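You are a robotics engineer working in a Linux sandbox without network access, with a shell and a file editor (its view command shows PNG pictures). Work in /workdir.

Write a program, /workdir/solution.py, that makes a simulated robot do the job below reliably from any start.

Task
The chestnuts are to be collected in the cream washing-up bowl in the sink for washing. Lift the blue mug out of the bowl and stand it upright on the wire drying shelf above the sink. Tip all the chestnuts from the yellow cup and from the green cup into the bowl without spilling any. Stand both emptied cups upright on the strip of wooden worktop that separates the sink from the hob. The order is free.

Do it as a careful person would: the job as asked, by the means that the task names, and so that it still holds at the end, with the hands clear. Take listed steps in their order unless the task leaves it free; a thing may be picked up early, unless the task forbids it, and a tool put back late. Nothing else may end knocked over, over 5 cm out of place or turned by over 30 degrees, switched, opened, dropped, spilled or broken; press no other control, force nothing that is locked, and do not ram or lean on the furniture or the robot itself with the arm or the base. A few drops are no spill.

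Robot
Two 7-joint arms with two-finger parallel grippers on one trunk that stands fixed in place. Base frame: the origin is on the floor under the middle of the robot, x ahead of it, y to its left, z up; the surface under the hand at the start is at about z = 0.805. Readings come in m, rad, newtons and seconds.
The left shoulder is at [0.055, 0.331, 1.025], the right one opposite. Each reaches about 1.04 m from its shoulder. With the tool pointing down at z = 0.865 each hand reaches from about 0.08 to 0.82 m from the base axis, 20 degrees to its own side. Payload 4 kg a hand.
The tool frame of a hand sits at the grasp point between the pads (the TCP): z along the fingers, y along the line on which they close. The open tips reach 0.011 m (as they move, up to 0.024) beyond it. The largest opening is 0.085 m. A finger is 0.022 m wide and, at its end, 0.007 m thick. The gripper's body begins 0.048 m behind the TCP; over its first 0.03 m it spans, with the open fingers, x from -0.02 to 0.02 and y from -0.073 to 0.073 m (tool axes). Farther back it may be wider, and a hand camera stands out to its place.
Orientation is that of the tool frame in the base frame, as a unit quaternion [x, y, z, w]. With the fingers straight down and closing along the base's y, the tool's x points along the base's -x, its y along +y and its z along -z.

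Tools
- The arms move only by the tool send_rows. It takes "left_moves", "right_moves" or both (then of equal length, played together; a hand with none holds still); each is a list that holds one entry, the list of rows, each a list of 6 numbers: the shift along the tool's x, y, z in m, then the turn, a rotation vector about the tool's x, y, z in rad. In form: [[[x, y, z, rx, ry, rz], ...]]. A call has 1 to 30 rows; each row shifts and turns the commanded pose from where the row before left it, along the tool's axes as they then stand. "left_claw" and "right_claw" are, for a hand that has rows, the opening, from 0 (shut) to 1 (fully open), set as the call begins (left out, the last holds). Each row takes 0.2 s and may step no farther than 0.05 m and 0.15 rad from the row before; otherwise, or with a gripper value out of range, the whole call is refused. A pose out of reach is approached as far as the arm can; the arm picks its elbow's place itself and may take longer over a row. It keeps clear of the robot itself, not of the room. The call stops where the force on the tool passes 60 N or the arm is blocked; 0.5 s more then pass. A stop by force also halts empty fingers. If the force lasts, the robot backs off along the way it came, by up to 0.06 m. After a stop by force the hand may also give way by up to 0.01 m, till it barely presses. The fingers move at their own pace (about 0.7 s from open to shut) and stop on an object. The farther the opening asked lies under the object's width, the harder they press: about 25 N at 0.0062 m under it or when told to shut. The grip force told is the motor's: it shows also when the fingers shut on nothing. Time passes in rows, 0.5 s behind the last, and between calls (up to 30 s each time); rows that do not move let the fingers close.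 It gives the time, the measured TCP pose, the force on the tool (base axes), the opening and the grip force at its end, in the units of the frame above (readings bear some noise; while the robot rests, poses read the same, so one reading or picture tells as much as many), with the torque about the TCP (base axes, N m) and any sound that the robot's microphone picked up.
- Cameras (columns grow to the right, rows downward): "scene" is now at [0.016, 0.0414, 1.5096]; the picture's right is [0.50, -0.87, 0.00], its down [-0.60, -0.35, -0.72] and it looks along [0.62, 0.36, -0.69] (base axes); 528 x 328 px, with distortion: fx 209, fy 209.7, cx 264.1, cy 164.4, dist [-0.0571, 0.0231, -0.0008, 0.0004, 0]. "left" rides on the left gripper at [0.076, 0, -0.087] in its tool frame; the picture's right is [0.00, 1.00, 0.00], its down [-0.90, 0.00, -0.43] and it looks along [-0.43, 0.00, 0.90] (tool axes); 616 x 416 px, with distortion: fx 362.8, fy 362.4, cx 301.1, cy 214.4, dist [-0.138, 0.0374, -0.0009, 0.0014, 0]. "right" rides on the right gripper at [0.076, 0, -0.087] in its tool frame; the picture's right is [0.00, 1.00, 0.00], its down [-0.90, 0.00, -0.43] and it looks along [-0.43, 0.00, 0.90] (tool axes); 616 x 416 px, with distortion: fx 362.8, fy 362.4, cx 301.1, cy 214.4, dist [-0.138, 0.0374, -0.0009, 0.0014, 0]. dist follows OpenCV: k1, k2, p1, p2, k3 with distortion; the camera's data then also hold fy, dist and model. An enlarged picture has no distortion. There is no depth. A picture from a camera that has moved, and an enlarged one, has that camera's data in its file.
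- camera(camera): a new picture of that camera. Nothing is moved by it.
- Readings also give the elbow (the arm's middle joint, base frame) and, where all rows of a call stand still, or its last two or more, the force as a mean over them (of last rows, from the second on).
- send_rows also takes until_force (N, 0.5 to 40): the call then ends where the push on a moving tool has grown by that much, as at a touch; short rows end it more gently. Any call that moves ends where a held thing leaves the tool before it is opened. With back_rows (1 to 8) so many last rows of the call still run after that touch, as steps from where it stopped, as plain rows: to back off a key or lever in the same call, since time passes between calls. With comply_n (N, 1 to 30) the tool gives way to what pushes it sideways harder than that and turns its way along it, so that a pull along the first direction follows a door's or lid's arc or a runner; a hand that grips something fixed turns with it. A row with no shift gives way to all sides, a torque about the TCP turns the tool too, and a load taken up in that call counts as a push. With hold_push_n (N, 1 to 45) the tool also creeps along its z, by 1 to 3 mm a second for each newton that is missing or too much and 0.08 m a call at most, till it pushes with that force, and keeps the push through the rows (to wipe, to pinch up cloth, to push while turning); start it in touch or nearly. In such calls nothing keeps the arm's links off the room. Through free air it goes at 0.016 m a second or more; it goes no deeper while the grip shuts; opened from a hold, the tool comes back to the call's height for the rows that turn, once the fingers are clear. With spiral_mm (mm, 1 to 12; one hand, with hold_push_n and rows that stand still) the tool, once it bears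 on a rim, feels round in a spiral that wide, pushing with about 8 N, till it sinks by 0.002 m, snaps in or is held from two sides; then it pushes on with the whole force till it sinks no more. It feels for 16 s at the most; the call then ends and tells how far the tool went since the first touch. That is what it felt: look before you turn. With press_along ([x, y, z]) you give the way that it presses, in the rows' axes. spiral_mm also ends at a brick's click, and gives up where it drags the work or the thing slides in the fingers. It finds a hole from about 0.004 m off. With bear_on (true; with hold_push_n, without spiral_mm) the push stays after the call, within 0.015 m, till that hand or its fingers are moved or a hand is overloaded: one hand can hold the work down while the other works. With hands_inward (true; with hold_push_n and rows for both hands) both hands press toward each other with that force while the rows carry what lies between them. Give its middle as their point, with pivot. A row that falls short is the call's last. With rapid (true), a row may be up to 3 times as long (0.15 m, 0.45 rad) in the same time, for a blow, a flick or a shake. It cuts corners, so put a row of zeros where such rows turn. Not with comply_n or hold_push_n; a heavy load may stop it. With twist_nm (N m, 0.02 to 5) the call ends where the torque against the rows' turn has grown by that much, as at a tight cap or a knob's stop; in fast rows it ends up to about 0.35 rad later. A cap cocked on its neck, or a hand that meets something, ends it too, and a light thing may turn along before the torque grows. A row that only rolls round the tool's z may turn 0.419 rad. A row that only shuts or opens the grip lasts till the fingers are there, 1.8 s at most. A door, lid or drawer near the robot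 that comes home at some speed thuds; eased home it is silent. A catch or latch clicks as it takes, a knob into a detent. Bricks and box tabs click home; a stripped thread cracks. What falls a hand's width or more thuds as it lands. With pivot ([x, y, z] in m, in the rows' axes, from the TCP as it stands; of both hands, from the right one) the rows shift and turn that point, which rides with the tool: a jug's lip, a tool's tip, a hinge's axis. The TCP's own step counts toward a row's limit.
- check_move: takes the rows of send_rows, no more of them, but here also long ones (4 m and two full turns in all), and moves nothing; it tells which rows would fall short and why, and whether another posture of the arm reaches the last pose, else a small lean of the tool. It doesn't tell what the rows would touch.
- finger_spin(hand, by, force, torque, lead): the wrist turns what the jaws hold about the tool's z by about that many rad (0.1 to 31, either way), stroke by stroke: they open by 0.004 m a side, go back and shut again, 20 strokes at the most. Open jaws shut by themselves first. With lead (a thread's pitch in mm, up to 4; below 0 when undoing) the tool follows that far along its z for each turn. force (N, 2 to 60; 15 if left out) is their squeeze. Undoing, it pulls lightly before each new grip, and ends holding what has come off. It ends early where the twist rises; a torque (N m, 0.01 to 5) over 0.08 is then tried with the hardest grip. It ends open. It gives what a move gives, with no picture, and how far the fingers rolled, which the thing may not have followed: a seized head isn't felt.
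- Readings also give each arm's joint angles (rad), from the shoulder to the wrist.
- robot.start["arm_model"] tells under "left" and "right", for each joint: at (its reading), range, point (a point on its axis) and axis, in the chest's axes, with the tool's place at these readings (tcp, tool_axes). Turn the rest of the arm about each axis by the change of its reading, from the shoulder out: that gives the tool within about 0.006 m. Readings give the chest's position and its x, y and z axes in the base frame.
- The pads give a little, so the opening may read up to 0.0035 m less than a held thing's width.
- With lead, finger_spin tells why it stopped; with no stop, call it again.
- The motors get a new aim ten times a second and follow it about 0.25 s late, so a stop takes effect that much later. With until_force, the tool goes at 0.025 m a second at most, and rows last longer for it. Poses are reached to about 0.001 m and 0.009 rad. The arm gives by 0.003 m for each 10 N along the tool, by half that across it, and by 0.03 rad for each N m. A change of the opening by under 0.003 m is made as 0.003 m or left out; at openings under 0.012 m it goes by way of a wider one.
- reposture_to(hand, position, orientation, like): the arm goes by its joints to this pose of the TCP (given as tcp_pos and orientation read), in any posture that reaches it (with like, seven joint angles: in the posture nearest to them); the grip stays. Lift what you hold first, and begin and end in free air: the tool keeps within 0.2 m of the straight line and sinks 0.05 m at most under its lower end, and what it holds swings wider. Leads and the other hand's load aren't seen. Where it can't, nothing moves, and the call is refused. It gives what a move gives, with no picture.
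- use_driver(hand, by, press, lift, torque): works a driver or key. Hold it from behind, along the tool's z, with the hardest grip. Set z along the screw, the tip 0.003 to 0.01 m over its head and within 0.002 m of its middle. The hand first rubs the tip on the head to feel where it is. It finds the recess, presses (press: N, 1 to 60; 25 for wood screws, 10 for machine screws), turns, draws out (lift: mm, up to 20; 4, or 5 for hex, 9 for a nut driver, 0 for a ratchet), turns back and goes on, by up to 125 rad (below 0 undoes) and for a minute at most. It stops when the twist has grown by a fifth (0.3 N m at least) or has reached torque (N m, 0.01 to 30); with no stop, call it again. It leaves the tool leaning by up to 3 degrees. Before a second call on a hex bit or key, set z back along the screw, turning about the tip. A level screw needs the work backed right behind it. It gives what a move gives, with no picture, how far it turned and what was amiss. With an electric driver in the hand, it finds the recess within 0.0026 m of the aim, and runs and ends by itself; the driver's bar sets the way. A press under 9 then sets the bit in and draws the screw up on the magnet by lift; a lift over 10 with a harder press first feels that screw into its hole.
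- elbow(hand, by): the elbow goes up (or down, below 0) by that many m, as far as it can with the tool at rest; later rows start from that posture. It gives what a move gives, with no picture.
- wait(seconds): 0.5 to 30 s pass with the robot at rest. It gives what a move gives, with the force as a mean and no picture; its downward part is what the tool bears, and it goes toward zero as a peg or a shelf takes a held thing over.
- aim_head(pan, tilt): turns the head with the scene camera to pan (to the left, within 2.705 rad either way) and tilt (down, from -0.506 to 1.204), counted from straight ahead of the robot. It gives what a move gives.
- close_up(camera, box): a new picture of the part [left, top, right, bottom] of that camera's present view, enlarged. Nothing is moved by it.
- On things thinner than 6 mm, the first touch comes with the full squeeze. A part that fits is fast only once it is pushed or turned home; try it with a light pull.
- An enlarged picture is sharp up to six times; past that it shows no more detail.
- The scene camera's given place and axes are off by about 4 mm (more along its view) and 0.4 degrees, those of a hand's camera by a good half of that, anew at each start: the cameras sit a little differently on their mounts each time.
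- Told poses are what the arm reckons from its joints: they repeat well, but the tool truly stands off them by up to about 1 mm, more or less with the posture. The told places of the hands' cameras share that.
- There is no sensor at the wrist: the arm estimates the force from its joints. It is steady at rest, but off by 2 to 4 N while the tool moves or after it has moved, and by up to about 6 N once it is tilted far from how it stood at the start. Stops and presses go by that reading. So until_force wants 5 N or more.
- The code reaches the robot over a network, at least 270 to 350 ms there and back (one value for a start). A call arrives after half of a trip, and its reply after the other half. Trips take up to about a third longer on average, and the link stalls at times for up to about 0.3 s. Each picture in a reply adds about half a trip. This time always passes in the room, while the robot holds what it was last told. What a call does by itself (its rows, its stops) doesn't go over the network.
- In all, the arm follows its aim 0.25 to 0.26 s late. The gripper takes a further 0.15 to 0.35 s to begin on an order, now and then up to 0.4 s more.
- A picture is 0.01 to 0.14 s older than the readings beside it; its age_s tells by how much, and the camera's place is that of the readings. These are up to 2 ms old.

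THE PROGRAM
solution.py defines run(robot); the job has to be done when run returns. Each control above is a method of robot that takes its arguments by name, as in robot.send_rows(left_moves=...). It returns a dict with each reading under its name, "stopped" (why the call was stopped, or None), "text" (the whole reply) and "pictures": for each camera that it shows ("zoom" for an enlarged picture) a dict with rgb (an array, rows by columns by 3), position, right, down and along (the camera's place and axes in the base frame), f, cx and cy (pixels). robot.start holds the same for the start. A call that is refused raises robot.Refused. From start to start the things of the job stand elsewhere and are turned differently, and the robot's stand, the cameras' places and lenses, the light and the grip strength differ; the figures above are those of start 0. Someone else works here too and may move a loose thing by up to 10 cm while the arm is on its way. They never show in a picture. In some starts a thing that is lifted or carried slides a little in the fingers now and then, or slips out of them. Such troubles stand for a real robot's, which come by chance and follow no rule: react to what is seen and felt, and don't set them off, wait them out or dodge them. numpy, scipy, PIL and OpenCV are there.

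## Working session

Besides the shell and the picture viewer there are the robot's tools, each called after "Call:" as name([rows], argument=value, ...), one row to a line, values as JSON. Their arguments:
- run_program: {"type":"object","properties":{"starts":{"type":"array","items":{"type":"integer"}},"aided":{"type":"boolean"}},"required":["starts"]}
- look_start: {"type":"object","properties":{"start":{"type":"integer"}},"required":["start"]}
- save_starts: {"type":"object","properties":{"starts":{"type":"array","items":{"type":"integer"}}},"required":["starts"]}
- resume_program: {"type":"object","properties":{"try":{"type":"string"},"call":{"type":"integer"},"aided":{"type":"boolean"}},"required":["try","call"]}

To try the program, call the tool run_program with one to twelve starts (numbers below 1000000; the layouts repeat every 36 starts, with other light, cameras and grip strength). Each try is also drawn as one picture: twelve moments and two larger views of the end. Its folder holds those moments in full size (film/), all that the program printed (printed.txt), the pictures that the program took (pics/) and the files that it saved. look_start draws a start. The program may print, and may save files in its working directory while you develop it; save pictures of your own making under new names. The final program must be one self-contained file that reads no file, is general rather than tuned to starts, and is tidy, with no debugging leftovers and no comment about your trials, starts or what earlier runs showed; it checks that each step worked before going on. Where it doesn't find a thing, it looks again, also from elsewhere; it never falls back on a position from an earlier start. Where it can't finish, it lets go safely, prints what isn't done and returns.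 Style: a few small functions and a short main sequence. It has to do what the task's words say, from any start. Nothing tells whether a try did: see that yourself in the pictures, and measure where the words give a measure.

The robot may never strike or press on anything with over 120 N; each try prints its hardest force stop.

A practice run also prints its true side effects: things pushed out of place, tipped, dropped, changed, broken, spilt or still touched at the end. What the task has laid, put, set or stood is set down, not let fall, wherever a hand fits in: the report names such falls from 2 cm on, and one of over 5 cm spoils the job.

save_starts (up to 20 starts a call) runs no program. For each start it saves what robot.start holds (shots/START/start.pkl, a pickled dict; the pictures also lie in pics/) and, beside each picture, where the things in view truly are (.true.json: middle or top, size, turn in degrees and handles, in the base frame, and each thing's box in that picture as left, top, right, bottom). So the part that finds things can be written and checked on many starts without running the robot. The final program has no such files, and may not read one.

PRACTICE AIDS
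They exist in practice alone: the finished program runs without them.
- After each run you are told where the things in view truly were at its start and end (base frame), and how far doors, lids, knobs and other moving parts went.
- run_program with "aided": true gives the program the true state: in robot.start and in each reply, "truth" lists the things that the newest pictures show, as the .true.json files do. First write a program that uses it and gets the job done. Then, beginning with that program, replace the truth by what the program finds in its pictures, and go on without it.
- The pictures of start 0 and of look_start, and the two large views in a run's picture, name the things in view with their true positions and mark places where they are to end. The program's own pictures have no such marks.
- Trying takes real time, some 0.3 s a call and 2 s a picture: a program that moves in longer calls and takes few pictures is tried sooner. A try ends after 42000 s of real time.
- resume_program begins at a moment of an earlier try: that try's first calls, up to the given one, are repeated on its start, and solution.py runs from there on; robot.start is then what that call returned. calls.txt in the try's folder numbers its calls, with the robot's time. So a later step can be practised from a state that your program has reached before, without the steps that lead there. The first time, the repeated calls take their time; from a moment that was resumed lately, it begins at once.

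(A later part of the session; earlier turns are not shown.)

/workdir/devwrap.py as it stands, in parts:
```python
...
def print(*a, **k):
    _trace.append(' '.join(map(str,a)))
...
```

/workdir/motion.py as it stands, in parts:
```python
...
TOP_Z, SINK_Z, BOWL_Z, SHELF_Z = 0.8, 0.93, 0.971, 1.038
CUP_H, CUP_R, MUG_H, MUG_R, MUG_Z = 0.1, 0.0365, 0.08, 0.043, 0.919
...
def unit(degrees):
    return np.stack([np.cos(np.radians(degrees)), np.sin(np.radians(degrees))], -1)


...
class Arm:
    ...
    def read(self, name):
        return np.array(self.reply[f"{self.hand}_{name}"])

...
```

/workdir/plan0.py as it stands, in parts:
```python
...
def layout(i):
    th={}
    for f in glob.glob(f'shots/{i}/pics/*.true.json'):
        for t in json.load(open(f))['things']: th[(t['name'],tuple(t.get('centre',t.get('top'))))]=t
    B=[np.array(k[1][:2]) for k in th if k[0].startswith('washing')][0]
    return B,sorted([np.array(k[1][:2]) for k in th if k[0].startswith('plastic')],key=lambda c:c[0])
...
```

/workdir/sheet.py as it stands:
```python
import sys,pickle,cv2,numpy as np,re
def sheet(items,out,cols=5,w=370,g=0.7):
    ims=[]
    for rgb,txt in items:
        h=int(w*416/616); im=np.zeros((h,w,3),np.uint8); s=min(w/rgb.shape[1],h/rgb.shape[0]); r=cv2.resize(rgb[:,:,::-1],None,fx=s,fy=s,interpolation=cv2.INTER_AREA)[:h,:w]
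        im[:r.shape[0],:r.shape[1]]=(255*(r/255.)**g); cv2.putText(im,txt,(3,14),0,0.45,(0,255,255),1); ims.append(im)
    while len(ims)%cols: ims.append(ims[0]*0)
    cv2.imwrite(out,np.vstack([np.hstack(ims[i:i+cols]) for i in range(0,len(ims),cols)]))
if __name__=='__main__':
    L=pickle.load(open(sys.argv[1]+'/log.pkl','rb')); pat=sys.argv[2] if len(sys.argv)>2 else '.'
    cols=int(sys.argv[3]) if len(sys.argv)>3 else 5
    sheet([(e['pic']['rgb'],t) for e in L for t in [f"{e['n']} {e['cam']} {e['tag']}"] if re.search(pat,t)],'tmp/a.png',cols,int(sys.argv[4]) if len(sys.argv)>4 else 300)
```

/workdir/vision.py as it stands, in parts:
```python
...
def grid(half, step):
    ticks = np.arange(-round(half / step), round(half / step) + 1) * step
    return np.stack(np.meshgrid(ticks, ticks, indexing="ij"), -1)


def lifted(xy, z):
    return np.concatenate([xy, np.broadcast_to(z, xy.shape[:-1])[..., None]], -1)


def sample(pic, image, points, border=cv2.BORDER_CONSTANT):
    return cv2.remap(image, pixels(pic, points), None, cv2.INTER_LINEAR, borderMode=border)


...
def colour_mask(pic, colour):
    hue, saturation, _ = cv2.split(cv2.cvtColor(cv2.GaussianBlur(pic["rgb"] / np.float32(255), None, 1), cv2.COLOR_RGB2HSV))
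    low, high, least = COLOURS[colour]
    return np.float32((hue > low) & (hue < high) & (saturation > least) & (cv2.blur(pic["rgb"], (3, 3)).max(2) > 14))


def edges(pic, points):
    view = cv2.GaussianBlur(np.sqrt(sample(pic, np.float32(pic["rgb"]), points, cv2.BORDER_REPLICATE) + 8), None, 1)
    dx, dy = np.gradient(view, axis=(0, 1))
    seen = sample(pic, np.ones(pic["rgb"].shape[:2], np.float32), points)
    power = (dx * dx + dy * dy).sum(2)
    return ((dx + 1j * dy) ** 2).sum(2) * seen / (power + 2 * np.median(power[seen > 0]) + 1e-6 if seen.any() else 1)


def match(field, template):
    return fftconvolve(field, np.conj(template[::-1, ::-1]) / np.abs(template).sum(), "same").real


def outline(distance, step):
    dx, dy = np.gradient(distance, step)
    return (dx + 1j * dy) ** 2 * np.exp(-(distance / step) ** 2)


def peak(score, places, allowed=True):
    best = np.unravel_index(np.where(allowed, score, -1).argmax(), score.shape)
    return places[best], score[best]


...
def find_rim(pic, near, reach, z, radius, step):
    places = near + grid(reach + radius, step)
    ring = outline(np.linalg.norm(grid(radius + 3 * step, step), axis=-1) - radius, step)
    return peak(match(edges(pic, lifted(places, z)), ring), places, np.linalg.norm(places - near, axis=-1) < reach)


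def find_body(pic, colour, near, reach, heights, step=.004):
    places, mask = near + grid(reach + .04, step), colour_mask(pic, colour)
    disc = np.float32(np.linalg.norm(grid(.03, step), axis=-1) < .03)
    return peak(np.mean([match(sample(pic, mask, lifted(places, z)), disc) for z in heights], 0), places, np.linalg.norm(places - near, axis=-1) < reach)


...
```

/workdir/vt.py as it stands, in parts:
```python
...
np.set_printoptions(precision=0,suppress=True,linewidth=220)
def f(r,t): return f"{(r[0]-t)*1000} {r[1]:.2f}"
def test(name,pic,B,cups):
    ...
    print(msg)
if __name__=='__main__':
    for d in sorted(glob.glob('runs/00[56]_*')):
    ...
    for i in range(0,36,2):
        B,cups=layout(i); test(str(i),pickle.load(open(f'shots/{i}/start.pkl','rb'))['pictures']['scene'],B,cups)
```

View /workdir/tmp/a.png

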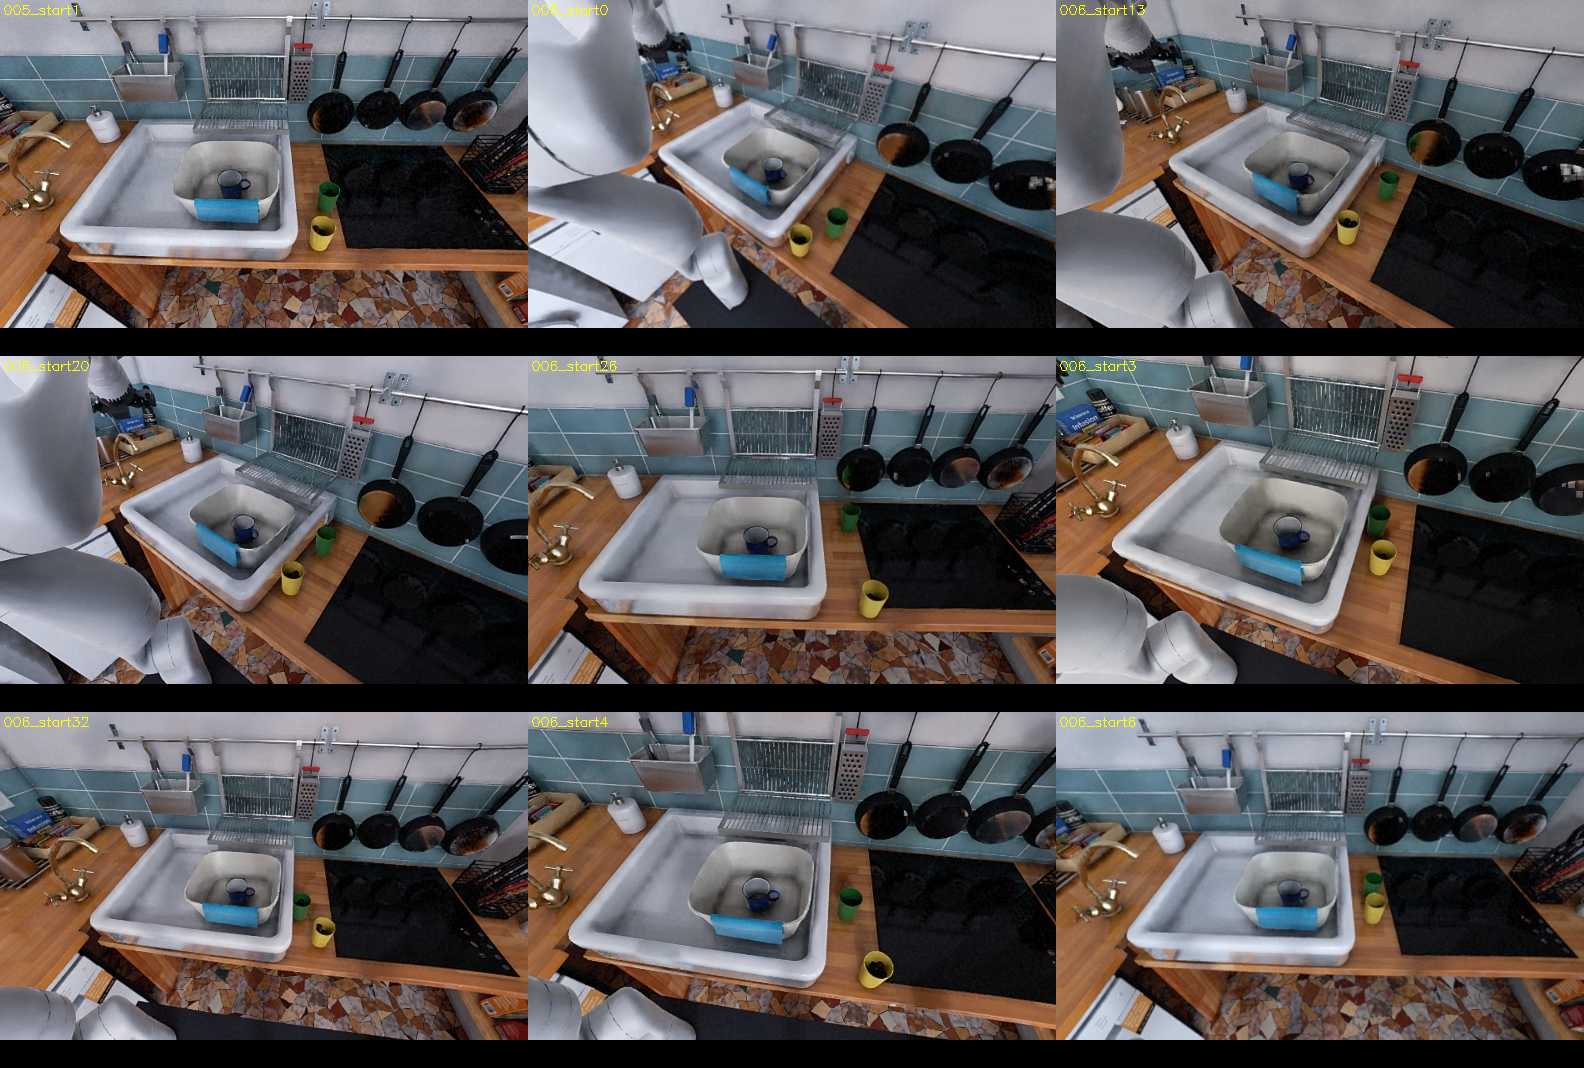

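```bash
cd /workdir && cat > tv.py <<'E'
import pickle,glob,sys,json,numpy as np
from scipy.signal import fftconvolve
exec(open('motion.py').read()); exec(open('vision.py').read())
from plan0 import layout
np.set_printoptions(precision=3,suppress=True,linewidth=220)
def top(pic,c,half,z,step):
    v=sample(pic,pic['rgb'],lifted(c+grid(half,step),z))
    return np.ascontiguousarray(v[::-1,::-1])
def tile(ims,cols,out='tmp/a.png',g=.7):
    ims=[np.uint8(255*(i/255.)**g) for i in ims]
    while len(ims)%cols: ims.append(ims[0]*0)
    cv2.imwrite(out,np.vstack([np.hstack(ims[i:i+cols]) for i in range(0,len(ims),cols)])[:,:,::-1])
E
python3 - <<'E'
exec(open('/workdir/tv.py').read())
ims=[]
for d in sorted(glob.glob('runs/006_*')):
    i=int(d.split('start')[1]); B,cups=layout(i)
    L=pickle.load(open(d+'/log.pkl','rb'))
    v=top(L[1]['pic'],B+(.23,-.035),.24,SHELF_Z,.00125)
    cv2.rectangle(v,(192-int(.177/.00125),192-int(.112/.00125)),(192+int(.177/.00125),192+int(.112/.00125)),(255,0,0),1)
    ims.append(v)
for d in sorted(glob.glob('runs/006_*'))[:4]:
    i=int(d.split('start')[1]); B,cups=layout(i)
    L=pickle.load(open(d+'/log.pkl','rb'))
    v=top(L[0]['pic'],B+(-.02,-.31),.384,TOP_Z,.002)
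    cv2.rectangle(v,(192-35,192-95),(192+35,192+95),(255,0,0),1)
    ims.append(v)
tile(ims,4)
E
```

```text
(no output)
```

View /workdir/tmp/a.png

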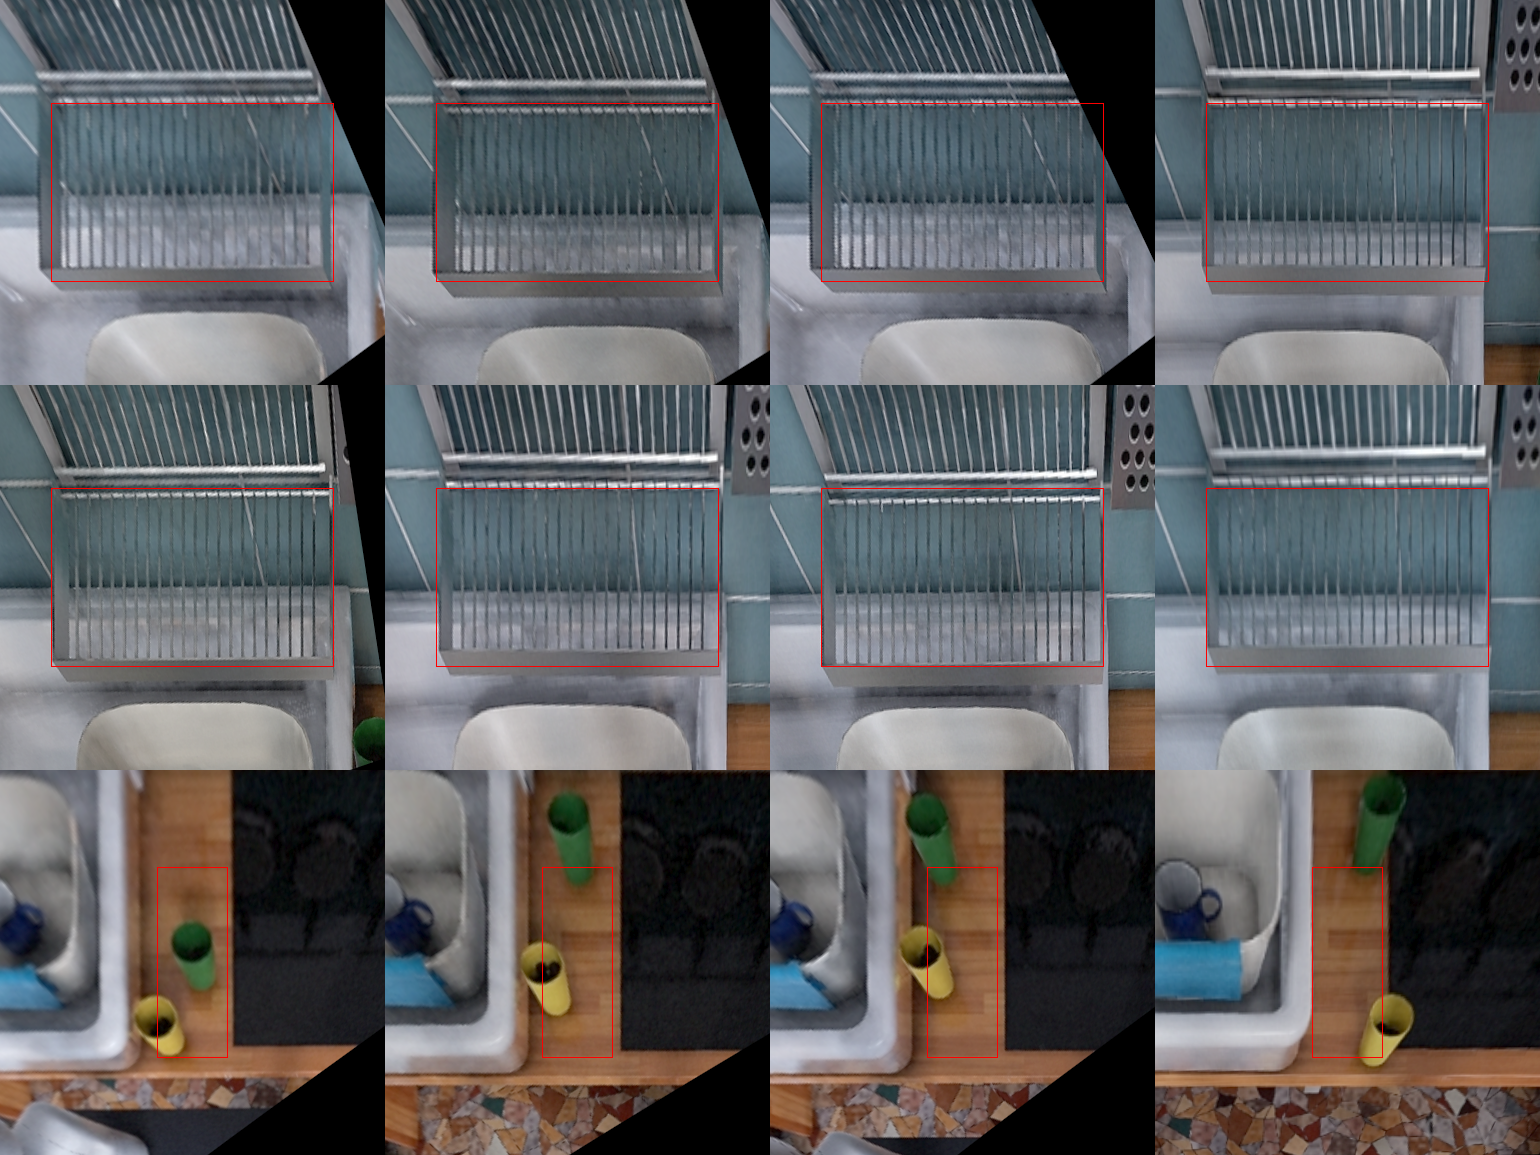

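```bash
cd /workdir && cat > t1.py <<'E'
exec(open('/workdir/tv.py').read())
np.set_printoptions(precision=0,suppress=True,linewidth=220)
def find_shelf(pic, near, reach, step=.002):
    places = near + grid(reach + .22, step)
    x, y = np.moveaxis(grid(.22, step), -1, 0)
    across = np.where(np.abs(y) < .172, 1., -1.)
    wires = (np.abs(x - .005) < .1) * across * (np.abs(y) < .21)
    bars = ((np.abs(x + .115) < .02) | (np.abs(x - .13) < .025)) * (np.abs(y) < .172)
    return peak(match(edges(pic, lifted(places, SHELF_Z)), 2 * bars - wires), places, np.abs(places - near).max(-1) < reach)
def find_shelf2(pic, near, reach, step=.002):
    places = near + grid(reach + .22, step)
    x, y = np.moveaxis(grid(.2, step), -1, 0)
    field = edges(pic, lifted(places, SHELF_Z))
    view = np.sqrt(sample(pic, np.float32(pic["rgb"]).sum(2), lifted(places, SHELF_Z), cv2.BORDER_REPLICATE))
    wave = (np.abs(x) < .008) * np.exp(2j * np.pi * y / .01566 - (y / .016) ** 2)
    ripple = np.abs(fftconvolve(view - cv2.blur(view, (8, 1)), wave, "same")) / np.abs(wave).sum()
    ripple = ripple / (ripple + .05)
    inside = (np.abs(x - .005) < .1) & (np.abs(y) < .168)
    around = (x > -.135) & (x < .13) & ~inside
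    s = match(ripple, 1. * inside) - match(ripple, 1. * around)
    return peak(s, places, np.abs(places - near).max(-1) < reach)
def find_strip(pic, near, reach, step=.004):
    places = near + grid(reach + .32, step)
    x, y = np.moveaxis(grid(.32, step), -1, 0)
    hob = (x > -.18) & (x < .2) & (y < -.087)
    wood = (x > -.22) & (x < .2) & (y < -.045) & ~hob
    dark = np.float32(cv2.blur(pic["rgb"], (3, 3)).max(2) < .35 * np.percentile(pic["rgb"].max(2), 80))
    points = lifted(places, TOP_Z)
    score = match(sample(pic, dark, points), 1. * hob) * match(sample(pic, colour_mask(pic, "wood") * (1 - dark), points), 1. * wood)
    return peak(score, places, np.abs(places - near).max(-1) < reach)
def f(r,t): return f"{(r[0]-t)*1000} {r[1]:.2f}"
if __name__=='__main__':
  for d in sorted(glob.glob('runs/00[6]_*')):
    i=int(d.split('start')[1]); B,cups=layout(i)
    L=pickle.load(open(d+'/log.pkl','rb'))
    S=B+(.23,-.035)
    print(i,'shelf',f(find_shelf(L[1]['pic'],S+.03,.2),S),f(find_shelf2(L[1]['pic'],S+.03,.2),S),'wide',f(find_shelf(L[0]['pic'],S+.03,.2),S),f(find_shelf2(L[0]['pic'],S+.03,.2),S),'strip',f(find_strip(L[0]['pic'],B,.6),B+(-.02,-.31)))
  for i in range(0,36,2):
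    B,cups=layout(i); p=pickle.load(open(f'shots/{i}/start.pkl','rb'))['pictures']['scene']
    print(i,f(find_strip(p,B,.6),B+(-.02,-.31)),end=' | ')
E
python3 t1.py
```

```text
0 shelf [ 2. 24.] 0.30 [-6. 56.] 0.30 wide [10. 58.] 0.13 [198. -58.] 0.19 strip [8. 6.] 0.93
13 shelf [-10.  14.] 0.28 [-6. 46.] 0.28 wide [ 0. 46.] 0.14 [-46.  46.] 0.18 strip [0. 2.] 0.94
20 shelf [ 0. 32.] 0.31 [-4. 56.] 0.34 wide [ 4. 34.] 0.14 [-10.  54.] 0.24 strip [0. 6.] 0.85
26 shelf [ 2. 16.] 0.26 [ -2. -24.] 0.26 wide [10. 16.] 0.23 [ -4. -22.] 0.23 strip [0. 6.] 0.73
3 shelf [-8. 14.] 0.29 [  2. -58.] 0.30 wide [-8. 14.] 0.25 [-12.  36.] 0.22 strip [ 4. -2.] 0.96
32 shelf [4. 6.] 0.31 [  0. -34.] 0.28 wide [10.  8.] 0.19 [ -4. -28.] 0.25 strip [ 4. -6.] 0.84
4 shelf [-16.  10.] 0.28 [-12. -30.] 0.25 wide [-16.  12.] 0.26 [ -8. -26.] 0.25 strip [-4. -2.] 0.81
6 shelf [10. -6.] 0.27 [ 10. -32.] 0.26 wide [20.  8.] 0.19 [ 4. 86.] 0.24 strip [ 8. -6.] 0.80
0 [8. 6.] 0.96 | 2 [4. 2.] 0.98 | 4 [-4. -2.] 0.81 | 6 [ 8. -2.] 0.78 | 8 [ 4. -2.] 0.96 | 10 [ 4. -2.] 0.68 | 12 [-4. -6.] 0.83 | 14 [-4. -2.] 0.84 | 16 [-8. -6.] 0.77 | 18 [-4. -2.] 0.88 | 20 [0. 6.] 0.95 | 22 [4. 2.] 0.89 | 24 [8. 2.] 0.99 | 26 [0. 6.] 0.72 | 28 [ 8. 62.] 0.69 | 30 [4. 2.] 0.76 | 32 [ 4. -6.] 0.83 | 34 [0. 2.] 0.88 | 
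```

```bash
cd /workdir && python3 sheet.py runs/006_start4 'left |right ' 7 260
```

```text
(no output)
```

View /workdir/tmp/a.png

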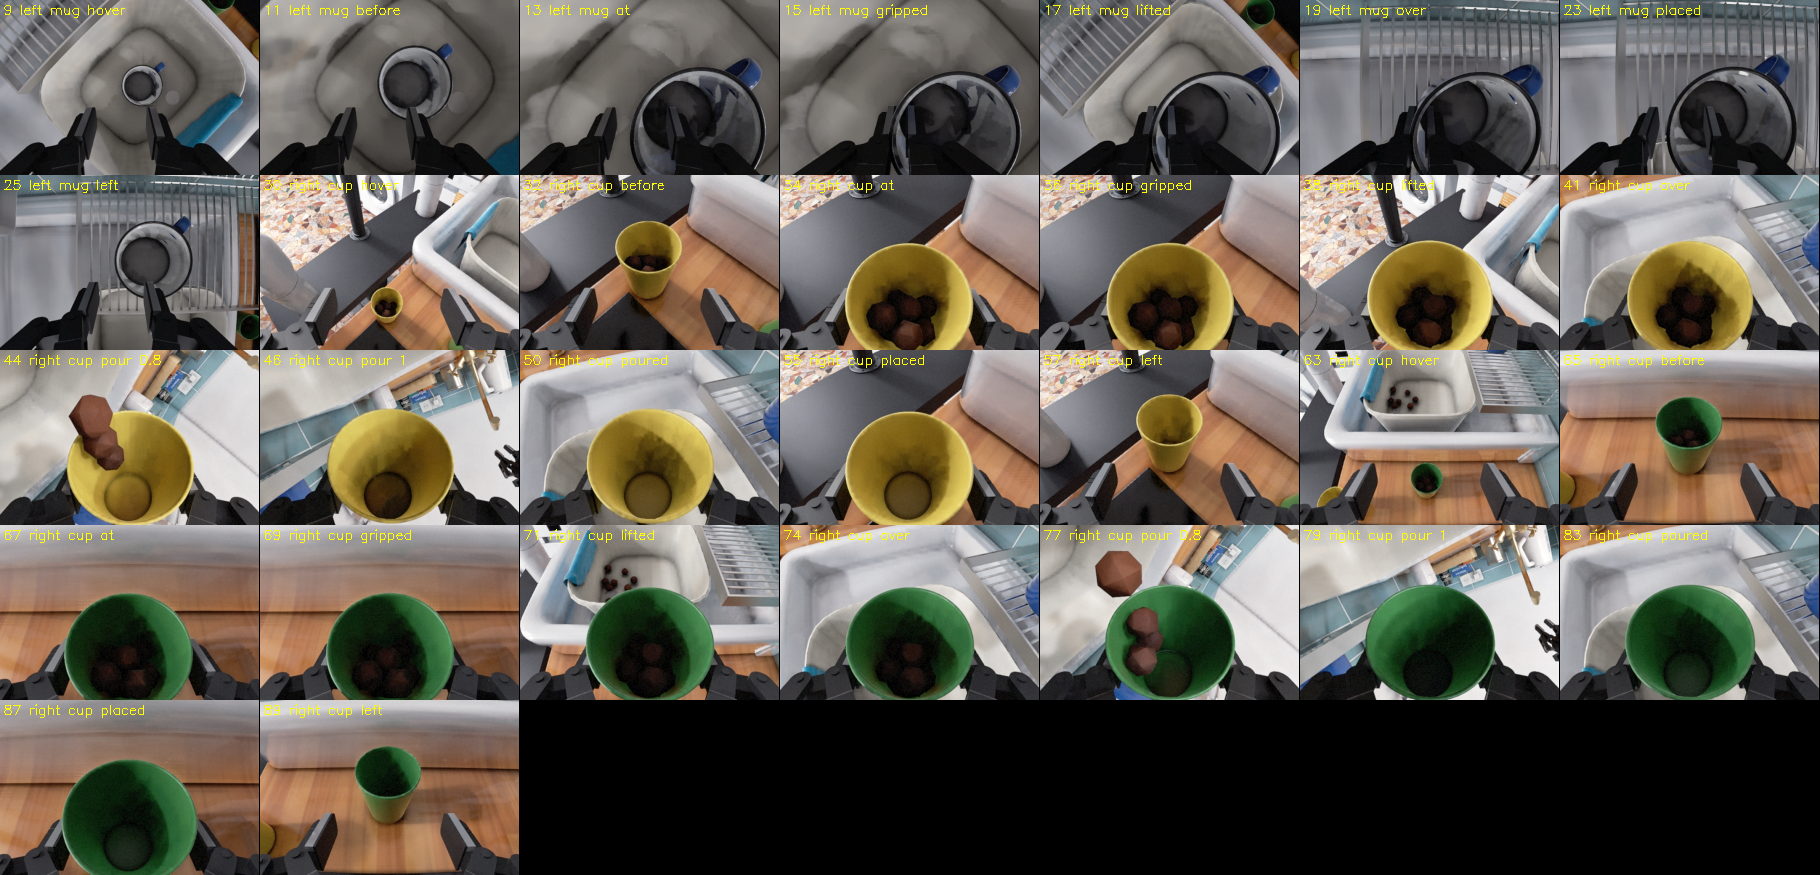

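```bash
cd /workdir && cat > t2.py <<'E'
exec(open('/workdir/tv.py').read())
import time
np.set_printoptions(precision=1,suppress=True,linewidth=220)
def f(r,t): return f"{(r[0]-t)*1000} {r[1]:.2f}"
for d in sorted(glob.glob('runs/006_*')):
    i=int(d.split('start')[1]); B,cups=layout(i)
    L=pickle.load(open(d+'/log.pkl','rb')); k=-1; msg=f'{i}: '
    for e in L:
        if e['cam'] not in('left','right'): continue
        t=e['tag']
        if t=='cup hover': k+=1; msg+='\n    '
        if t in('mug hover','mug before','mug at'):
            msg+=f" {t[4:]} {f(find_rim(e['pic'],B+.004,.13 if t!='mug at' else .03,MUG_Z,.041,.001),B)}"
        if t in('cup hover','cup before','cup at'):
            msg+=f" {t[4:]} {f(find_rim(e['pic'],cups[k]+.004,.04,.9,CUP_R-.001,.001),cups[k])}"
        if t in('cup lifted','cup over','cup poured'):
            p=np.array(e['state'][e['cam']+'_tcp_pos']); g=grid(.022,.001)
            r=find_rim(e['pic'],p[:2],.03,p[2]+.028,CUP_R-.001,.001)
            im=cv2.GaussianBlur(np.float32(e['pic']['rgb']),None,3)
            v=sample(e['pic'],im,lifted(r[0]+g,p[2]-.06))[np.linalg.norm(g,axis=-1)<.022]; v=v[v.sum(1)>0]
            ratio=(v[:,0]+2)/(v[:,1]+2)
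            msg+=f" {t[4:]} {f(r,p[:2])} R/G {np.percentile(ratio,[50,90])*10}"
    print(msg)
E
time python3 t2.py
```

```text
0:  hover [4. 2.] 0.97 before [3. 2.] 0.78 at [5. 2.] 0.61
     hover [2. 3.] 0.87 before [3. 3.] 0.92 at [3. 3.] 0.75 lifted [2. 2.] 0.67 R/G [18.1 26. ] over [4. 3.] 0.74 R/G [17.2 25.4] poured [3. 0.] 0.74 R/G [13.8 14.5]
     hover [-1.  2.] 0.93 before [0. 3.] 0.91 at [1. 3.] 0.78 lifted [2. 2.] 0.67 R/G [12.2 19.3] over [3. 2.] 0.78 R/G [12.4 21. ] poured [3. 2.] 0.75 R/G [5.6 6.2]
13:  hover [-1.  0.] 0.95 before [2. 1.] 0.79 at [1. 2.] 0.58
     hover [ 2. -1.] 0.87 before [ 1. -2.] 0.91 at [ 1. -1.] 0.63 lifted [ 0. -1.] 0.47 R/G [14.9 22.6] over [ 0. -1.] 0.64 R/G [14.6 22. ] poured [0. 0.] 0.60 R/G [13.5 14.2]
     hover [2. 0.] 0.92 before [ 0. -2.] 0.83 at [1. 0.] 0.59 lifted [1. 0.] 0.64 R/G [12.3 16.9] over [-3. -7.] 0.39 R/G [ 4.  11.7] poured [-3. -7.] 0.38 R/G [3.9 6.7]
20:  hover [1. 3.] 0.95 before [2. 3.] 0.82 at [2. 3.] 0.60
     hover [-1.  1.] 0.84 before [-1.  2.] 0.91 at [-1.  1.] 0.72 lifted [0. 1.] 0.60 R/G [14.3 21.5] over [0. 1.] 0.68 R/G [14.  21.5] poured [-2.  9.] 0.66 R/G [12.8 13.8]
     hover [-1.  1.] 0.89 before [-2.  1.] 0.91 at [-2.  0.] 0.72 lifted [-2.  0.] 0.64 R/G [11.2 12.9] over [-13. -18.] 0.26 R/G [2.5 2.8] poured [-2.  3.] 0.29 R/G [2.8 4. ]
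26:  hover [ 2. -3.] 0.72 before [ 0. -3.] 0.78 at [ 0. -3.] 0.56
     hover [ 2. -1.] 0.89 before [ 1. -1.] 0.88 at [ 0. -2.] 0.69 lifted [ 0. -1.] 0.66 R/G [14.6 21.5] over [0. 0.] 0.71 R/G [14.  22.5] poured [ 0. -1.] 0.70 R/G [13.9 15.2]
     hover [ 0. -2.] 0.93 before [ 0. -2.] 0.92 at [-1. -2.] 0.70 lifted [-2. -3.] 0.67 R/G [11.4 14.2] over [-6. -9.] 0.48 R/G [11.1 17.2] poured [-6. -8.] 0.48 R/G [6.6 8. ]
3:  hover [0. 2.] 0.94 before [0. 1.] 0.82 at [0. 0.] 0.60
     hover [1. 1.] 0.91 before [1. 0.] 0.91 at [1. 0.] 0.74 lifted [0. 0.] 0.59 R/G [16.4 23.8] over [2. 3.] 0.75 R/G [16.  23.6] poured [1. 2.] 0.72 R/G [13.8 15.2]
     hover [1. 0.] 0.88 before [ 1. -1.] 0.89 at [ 0. -1.] 0.69 lifted [1. 0.] 0.63 R/G [13.4 20.4] over [2. 1.] 0.34 R/G [3.8 4.2] poured [2. 3.] 0.33 R/G [3.8 3.9]
32:  hover [ 2. -3.] 0.80 before [ 2. -2.] 0.80 at [ 2. -1.] 0.59
     hover [-1.  3.] 0.86 before [-2.  4.] 0.87 at [-2.  5.] 0.72 lifted [-2.  6.] 0.66 R/G [13.5 20.5] over [-1.  7.] 0.76 R/G [12.9 20.5] poured [-1.  6.] 0.75 R/G [14.7 16.7]
     hover [-2.  2.] 0.87 before [-3.  3.] 0.90 at [-2.  2.] 0.64 lifted [-2.  3.] 0.56 R/G [12.6 17.8] over [2. 3.] 0.67 R/G [13.  18.9] poured [2. 3.] 0.68 R/G [6.5 7.8]
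4:  hover [5. 3.] 0.94 before [4. 3.] 0.82 at [4. 2.] 0.61
     hover [0. 2.] 0.89 before [0. 2.] 0.90 at [1. 1.] 0.74 lifted [-1.  3.] 0.70 R/G [18.9 24.7] over [3. 1.] 0.76 R/G [16.7 25.3] poured [5. 6.] 0.77 R/G [14.2 16. ]
     hover [0. 0.] 0.92 before [1. 0.] 0.94 at [1. 0.] 0.76 lifted [2. 5.] 0.74 R/G [14. 20.] over [4. 5.] 0.90 R/G [14.8 20.8] poured [4. 5.] 0.86 R/G [5.5 6.6]
6:  hover [0. 1.] 0.83 before [0. 1.] 0.80 at [3. 1.] 0.60
     hover [-2. -1.] 0.92 before [-2. -1.] 0.90 at [-2. -1.] 0.68 lifted [-3. -1.] 0.58 R/G [14.  21.5] over [-3. -1.] 0.70 R/G [13.9 21.7] poured [-2. -1.] 0.68 R/G [13.5 14.8]
     hover [-2. -1.] 0.92 before [-2. -2.] 0.90 at [-2. -2.] 0.70 lifted [-1. -2.] 0.61 R/G [11.5 16.5] over [-1. -2.] 0.70 R/G [11.8 17.7] poured [ 0. -2.] 0.71 R/G [5.7 6.5]
real	0m3.462s
user	0m3.361s
sys	0m0.248s
```

```bash
cd /workdir && cat > t3.py <<'E'
exec(open('/workdir/tv.py').read())
np.set_printoptions(precision=0,suppress=True,linewidth=220)
ims=[]
for d in sorted(glob.glob('runs/006_*')):
    i=int(d.split('start')[1]); B,cups=layout(i)
    L=pickle.load(open(d+'/log.pkl','rb')); k=-1; msg=f'{i}: '
    for e in L:
        if e['cam'] not in('left','right'): continue
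        t=e['tag']
        if t in('cup lifted','cup poured'):
            p=np.array(e['state'][e['cam']+'_tcp_pos']); g=grid(.022,.001)
            r=find_rim(e['pic'],p[:2],.03,p[2]+.028,CUP_R-.001,.001)
            im=cv2.GaussianBlur(np.float32(e['pic']['rgb']),None,3)
            v=sample(e['pic'],im,lifted(r[0]+g,p[2]-.06))[np.linalg.norm(g,axis=-1)<.022]; v=v[v.sum(1)>0]
            msg+=f" {t[4:]} {np.median(v,0)} {np.percentile(v,10,0)}"
            ims.append(top(e['pic'],r[0],.06,p[2]-.06,.00065))
    print(msg)
tile(ims,8,g=.5)
E
python3 t3.py
```

```text
0:  lifted [7. 3. 2.] [2. 1. 1.] poured [58. 41. 12.] [45. 31.  6.] lifted [3. 2. 2.] [1. 1. 1.] poured [ 7. 16.  8.] [3. 7. 3.]
13:  lifted [4. 2. 1.] [1. 1. 0.] poured [55. 40. 11.] [41. 29.  5.] lifted [2. 1. 1.] [1. 1. 1.] poured [11. 38. 14.] [1. 3. 1.]
20:  lifted [5. 3. 2.] [1. 1. 1.] poured [60. 46. 13.] [31. 22.  4.] lifted [2. 2. 2.] [1. 1. 1.] poured [14. 53. 22.] [ 9. 41. 15.]
26:  lifted [4. 2. 2.] [1. 1. 1.] poured [34. 24.  5.] [24. 15.  3.] lifted [2. 1. 1.] [1. 1. 1.] poured [1. 3. 1.] [1. 2. 1.]
3:  lifted [5. 3. 2.] [2. 1. 1.] poured [59. 42.  9.] [28. 17.  3.] lifted [4. 2. 2.] [1. 1. 1.] poured [31. 84. 38.] [25. 74. 32.]
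32:  lifted [3. 2. 2.] [2. 1. 1.] poured [40. 27.  5.] [24. 13.  3.] lifted [3. 2. 2.] [2. 1. 1.] poured [5. 8. 4.] [3. 5. 3.]
4:  lifted [9. 4. 2.] [2. 1. 1.] poured [57. 39.  8.] [26. 15.  2.] lifted [5. 3. 3.] [2. 1. 1.] poured [ 5. 13.  5.] [2. 4. 2.]
6:  lifted [4. 2. 2.] [1. 1. 1.] poured [38. 27.  7.] [25. 16.  4.] lifted [2. 2. 1.] [1. 1. 1.] poured [ 5. 11.  6.] [3. 5. 3.]
```

View /workdir/tmp/a.png

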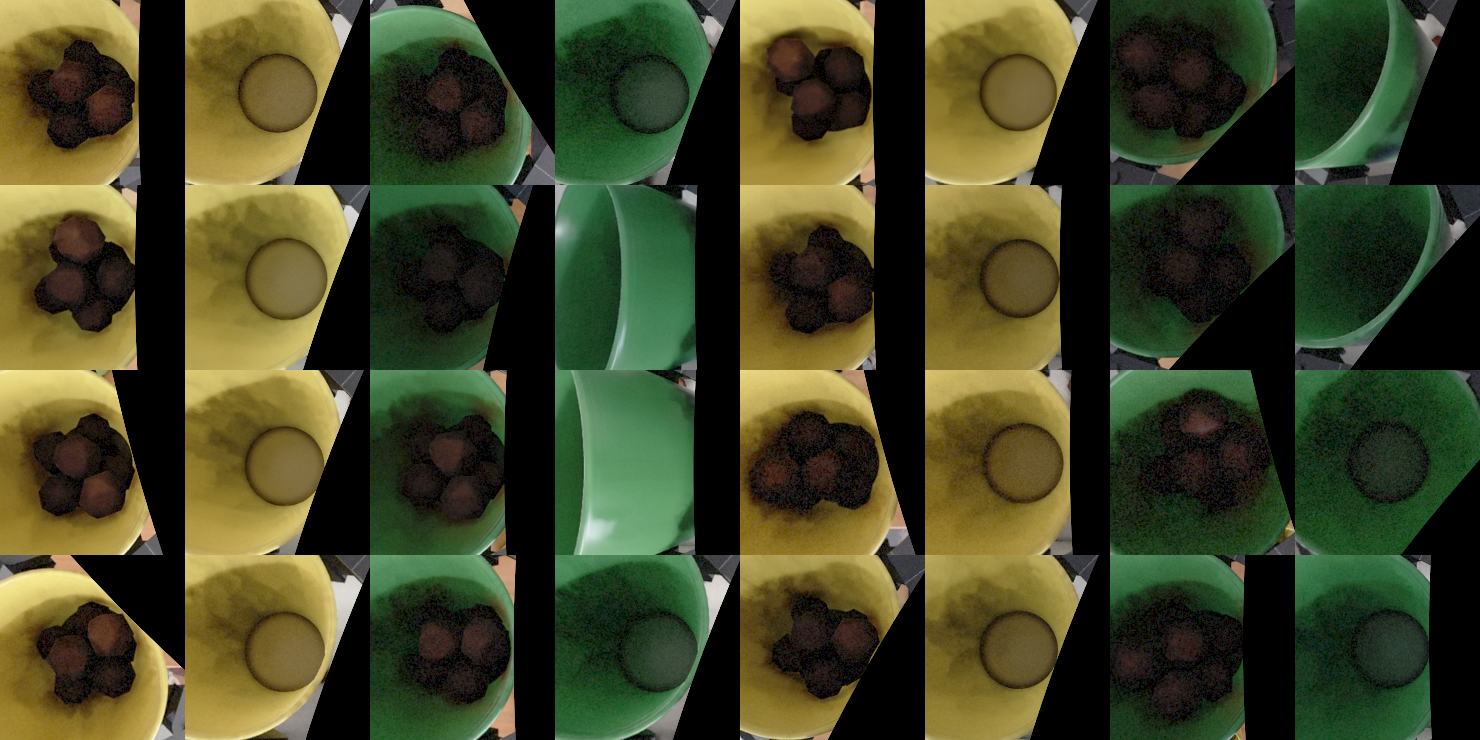

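```bash
cd /workdir && grep -h -i -A1 "force\|touch" runs/006_start{4,6,0}/trace.txt | sed 's/ q\[[^]]*\]//' | cut -c1-220 | head -24; cat > t4.py <<'E'
exec(open('/workdir/tv.py').read())
import collections
np.set_printoptions(precision=2,suppress=True,linewidth=220)
S=collections.defaultdict(list)
for d in sorted(glob.glob('runs/006_*')):
    i=int(d.split('start')[1]); B,cups=layout(i)
    L=pickle.load(open(d+'/log.pkl','rb')); k=-1
    for e in L:
        if e['cam'] not in('left','right'): continue
        t=e['tag']
        if t=='cup hover': k+=1
        if t in('mug hover','mug before','mug at','cup hover','cup before','cup at'):
            c,z,r=(B,MUG_Z,.041) if t[0]=='m' else (cups[k],.9,.0355)
            S[t].append(max(find_rim(e['pic'],c+rr*unit(a),.02,z,r,.001)[1] for a in range(0,360,45) for rr in (.026,.05)))
        if t=='cup hover':
            b=find_body(e['pic'],['yellow','green'][k],B+(-.02,-.31),.3,(.81,.84,.87,.9)); S['body'].append(b[1]); S['bodyerr'].append(np.linalg.norm(b[0]-cups[k]))
for k,v in S.items(): print(k,np.array(v))
E
python3 t4.py
```

```text
  #21 46.6 send l [0.67  0.252 1.104] w0.0076 g41.4 F[-1.1, -0.2, 0.2] stopped in row 9 (left hand): the force on the tool changed by as much as was asked; the commanded pose now lies on the row's line 
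  #22 48.2 send l [0.67  0.252 1.104] w0.0388 g0.0 F[-0.9, -0.4, 0.0]  
--
  #53 118.2 send r [ 0.281 -0.171  0.87 ] w0.0695 g34.1 F[-0.3, -0.2, 1.4] stopped in row 12 (right hand): the force on the tool changed by as much as was asked; the commanded pose now lies on the row's li 
  #54 119.6 send r [ 0.282 -0.171  0.87 ] w0.0851 g0.1 F[-0.4, -0.6, 1.4]  
--
  #85 194.7 send r [ 0.488 -0.106  0.865] w0.0676 g35.7 F[0.3, 0.8, 2.9] stopped in row 15 (right hand): the force on the tool changed by as much as was asked; the commanded pose now lies on the row's li 
  #86 196.2 send r [ 0.488 -0.106  0.865] w0.0851 g0.1 F[0.3, 0.7, 2.4]  
--
  #21 44.2 send l [0.82  0.203 1.11 ] w0.0085 g34.3 F[0.6, 1.1, 1.1] stopped in row 6 (left hand): the force on the tool changed by as much as was asked; the commanded pose now lies on the row's line 
  #22 45.8 send l [0.82  0.203 1.11 ] w0.0385 g0.1 F[0.4, 1.2, 0.8]  
--
  #52 114.7 send r [ 0.58  -0.176  0.868] w0.0696 g28.2 F[-0.6, 2.1, -0.8] stopped in row 12 (right hand): the force on the tool changed by as much as was asked; the commanded pose now lies on the row's li 
  #53 116.2 send r [ 0.58  -0.176  0.868] w0.0851 g0.1 F[-0.6, 2.3, -1.3]  
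--
  #84 187.9 send r [ 0.701 -0.187  0.872] w0.0696 g32.0 F[0.2, -1.2, -1.0] stopped in row 12 (right hand): the force on the tool changed by as much as was asked; the commanded pose now lies on the row's li 
  #85 189.3 send r [ 0.701 -0.187  0.872] w0.0851 g0.1 F[0.3, -1.2, -1.6]  
--
  #21 48.5 send l [0.651 0.427 1.101] w0.0085 g24.7 F[-0.5, -0.9, -0.2] stopped in row 11 (left hand): the force on the tool changed by as much as was asked; the commanded pose now lies on the row's lin 
  #22 49.9 send l [0.651 0.427 1.101] w0.038 g0.0 F[-0.1, -0.4, -0.3]  
--
  #52 117.4 send r [0.287 0.222 0.872] w0.0709 g23.8 F[1.2, -1.4, -1.3] stopped in row 11 (right hand): the force on the tool changed by as much as was asked; the commanded pose now lies on the row's li 
  #53 119.6 send r [0.286 0.221 0.873] w0.0852 g0.1 F[1.9, -1.1, -0.9]  
--
mug hover [0.86 0.65 0.88 0.57 0.64 0.75 0.9  0.63]
mug before [0.66 0.51 0.66 0.61 0.56 0.65 0.7  0.57]
mug at [0.56 0.42 0.53 0.55 0.38 0.53 0.52 0.45]
cup hover [0.6  0.6  0.52 0.54 0.55 0.51 0.51 0.53 0.55 0.45 0.75 0.76 0.56 0.5  0.61 0.77]
body [0.29 0.28 0.29 0.37 0.39 0.3  0.3  0.38 0.25 0.34 0.14 0.28 0.12 0.37 0.43 0.27]
bodyerr [0.04 0.04 0.03 0.04 0.04 0.04 0.04 0.04 0.03 0.03 0.11 0.03 0.02 0.04 0.03 0.03]
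cup before [0.7  0.6  0.53 0.52 0.55 0.48 0.43 0.62 0.39 0.42 0.79 0.8  0.53 0.37 0.57 0.71]
cup at [0.56 0.64 0.41 0.39 0.45 0.43 0.38 0.53 0.41 0.33 0.67 0.52 0.44 0.37 0.43 0.5 ]
```

```bash
cd /workdir && cat > t4.py <<'E'
exec(open('/workdir/tv.py').read())
import collections
np.set_printoptions(precision=2,suppress=True,linewidth=220)
def edges2(pic, points, pct, mul):
    view = cv2.GaussianBlur(np.sqrt(sample(pic, np.float32(pic["rgb"]), points, cv2.BORDER_REPLICATE) + 8), None, 1)
    dx, dy = np.gradient(view, axis=(0, 1))
    seen = sample(pic, np.ones(pic["rgb"].shape[:2], np.float32), points)
    power = (dx * dx + dy * dy).sum(2)
    floor = mul*np.percentile(power[seen > 0],pct) if pct else mul
    return ((dx + 1j * dy) ** 2).sum(2) * seen / (power + floor)
data=[]
for d in sorted(glob.glob('runs/006_*')):
    i=int(d.split('start')[1]); B,cups=layout(i)
    L=pickle.load(open(d+'/log.pkl','rb')); k=-1
    for e in L:
        t=e['tag']
        if t=='survey' and e['cam']=='scene':
            for c in cups: data.append(('head cup',e['pic'],c,.9,.0355,.04))
        if e['cam'] not in('left','right'): continue
        if t=='cup hover': k+=1
        if t in('mug hover','mug before','mug at','cup hover','cup before','cup at'):
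            data.append((t,e['pic'],*((B,MUG_Z,.0415) if t[0]=='m' else (cups[k],.9,.0355)),.1))
for step in (.001,.0015):
  for pct,mul in ((50,2),(85,1),(0,.03),(0,.1),(0,.3)):
    S=collections.defaultdict(list)
    for t,pic,c,z,r,reach in data:
        places=c+grid(reach+r,step); ring=outline(np.linalg.norm(grid(r+3*step,step),axis=-1)-r,step)
        s=match(edges2(pic,lifted(places,z),pct,mul),ring); dist=np.linalg.norm(places-c,axis=-1)
        S[t].append((s[dist<.009].max(),s[(dist>.016)&(dist<reach)].max()))
    print(step,pct,mul,' | '.join(f"{k} {np.array(v)[:,0].min():.2f} {np.array(v)[:,1].max():.2f} d{(np.array(v)[:,0]-np.array(v)[:,1]).min():.2f}" for k,v in S.items()))
E
python3 t4.py
```

```text
0.001 50 2 head cup 0.44 0.75 d-0.31 | mug hover 0.75 0.51 d0.36 | mug before 0.78 0.43 d0.36 | mug at 0.57 0.24 d0.35 | cup hover 0.86 0.55 d0.37 | cup before 0.83 0.40 d0.48 | cup at 0.60 0.39 d0.34
0.001 85 1 head cup 0.32 0.59 d-0.27 | mug hover 0.72 0.41 d0.40 | mug before 0.70 0.29 d0.44 | mug at 0.46 0.19 d0.32 | cup hover 0.74 0.44 d0.38 | cup before 0.71 0.30 d0.44 | cup at 0.48 0.28 d0.27
0.001 0 0.03 head cup 0.48 0.79 d-0.31 | mug hover 0.76 0.51 d0.36 | mug before 0.78 0.43 d0.36 | mug at 0.59 0.30 d0.30 | cup hover 0.88 0.58 d0.35 | cup before 0.85 0.41 d0.48 | cup at 0.62 0.42 d0.34
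0.001 0 0.1 head cup 0.34 0.69 d-0.29 | mug hover 0.74 0.43 d0.40 | mug before 0.75 0.37 d0.40 | mug at 0.57 0.23 d0.35 | cup hover 0.82 0.50 d0.39 | cup before 0.79 0.34 d0.48 | cup at 0.57 0.37 d0.33
0.001 0 0.3 head cup 0.20 0.53 d-0.25 | mug hover 0.70 0.37 d0.41 | mug before 0.70 0.28 d0.44 | mug at 0.52 0.20 d0.35 | cup hover 0.74 0.41 d0.38 | cup before 0.69 0.31 d0.43 | cup at 0.49 0.31 d0.28
0.0015 50 2 head cup 0.42 0.71 d-0.29 | mug hover 0.69 0.52 d0.30 | mug before 0.70 0.42 d0.31 | mug at 0.47 0.24 d0.28 | cup hover 0.83 0.55 d0.33 | cup before 0.81 0.37 d0.47 | cup at 0.54 0.39 d0.27
0.0015 85 1 head cup 0.30 0.55 d-0.25 | mug hover 0.63 0.40 d0.31 | mug before 0.56 0.28 d0.29 | mug at 0.34 0.18 d0.20 | cup hover 0.64 0.43 d0.33 | cup before 0.59 0.29 d0.35 | cup at 0.41 0.27 d0.18
0.0015 0 0.03 head cup 0.50 0.80 d-0.30 | mug hover 0.70 0.58 d0.25 | mug before 0.72 0.46 d0.28 | mug at 0.54 0.31 d0.23 | cup hover 0.86 0.61 d0.29 | cup before 0.86 0.43 d0.46 | cup at 0.57 0.43 d0.27
0.0015 0 0.1 head cup 0.42 0.72 d-0.30 | mug hover 0.68 0.48 d0.30 | mug before 0.69 0.40 d0.32 | mug at 0.51 0.25 d0.27 | cup hover 0.82 0.55 d0.33 | cup before 0.81 0.36 d0.47 | cup at 0.54 0.40 d0.27
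0.0015 0 0.3 head cup 0.28 0.60 d-0.26 | mug hover 0.63 0.40 d0.31 | mug before 0.63 0.32 d0.31 | mug at 0.45 0.22 d0.28 | cup hover 0.74 0.46 d0.33 | cup before 0.72 0.33 d0.43 | cup at 0.47 0.35 d0.25
```

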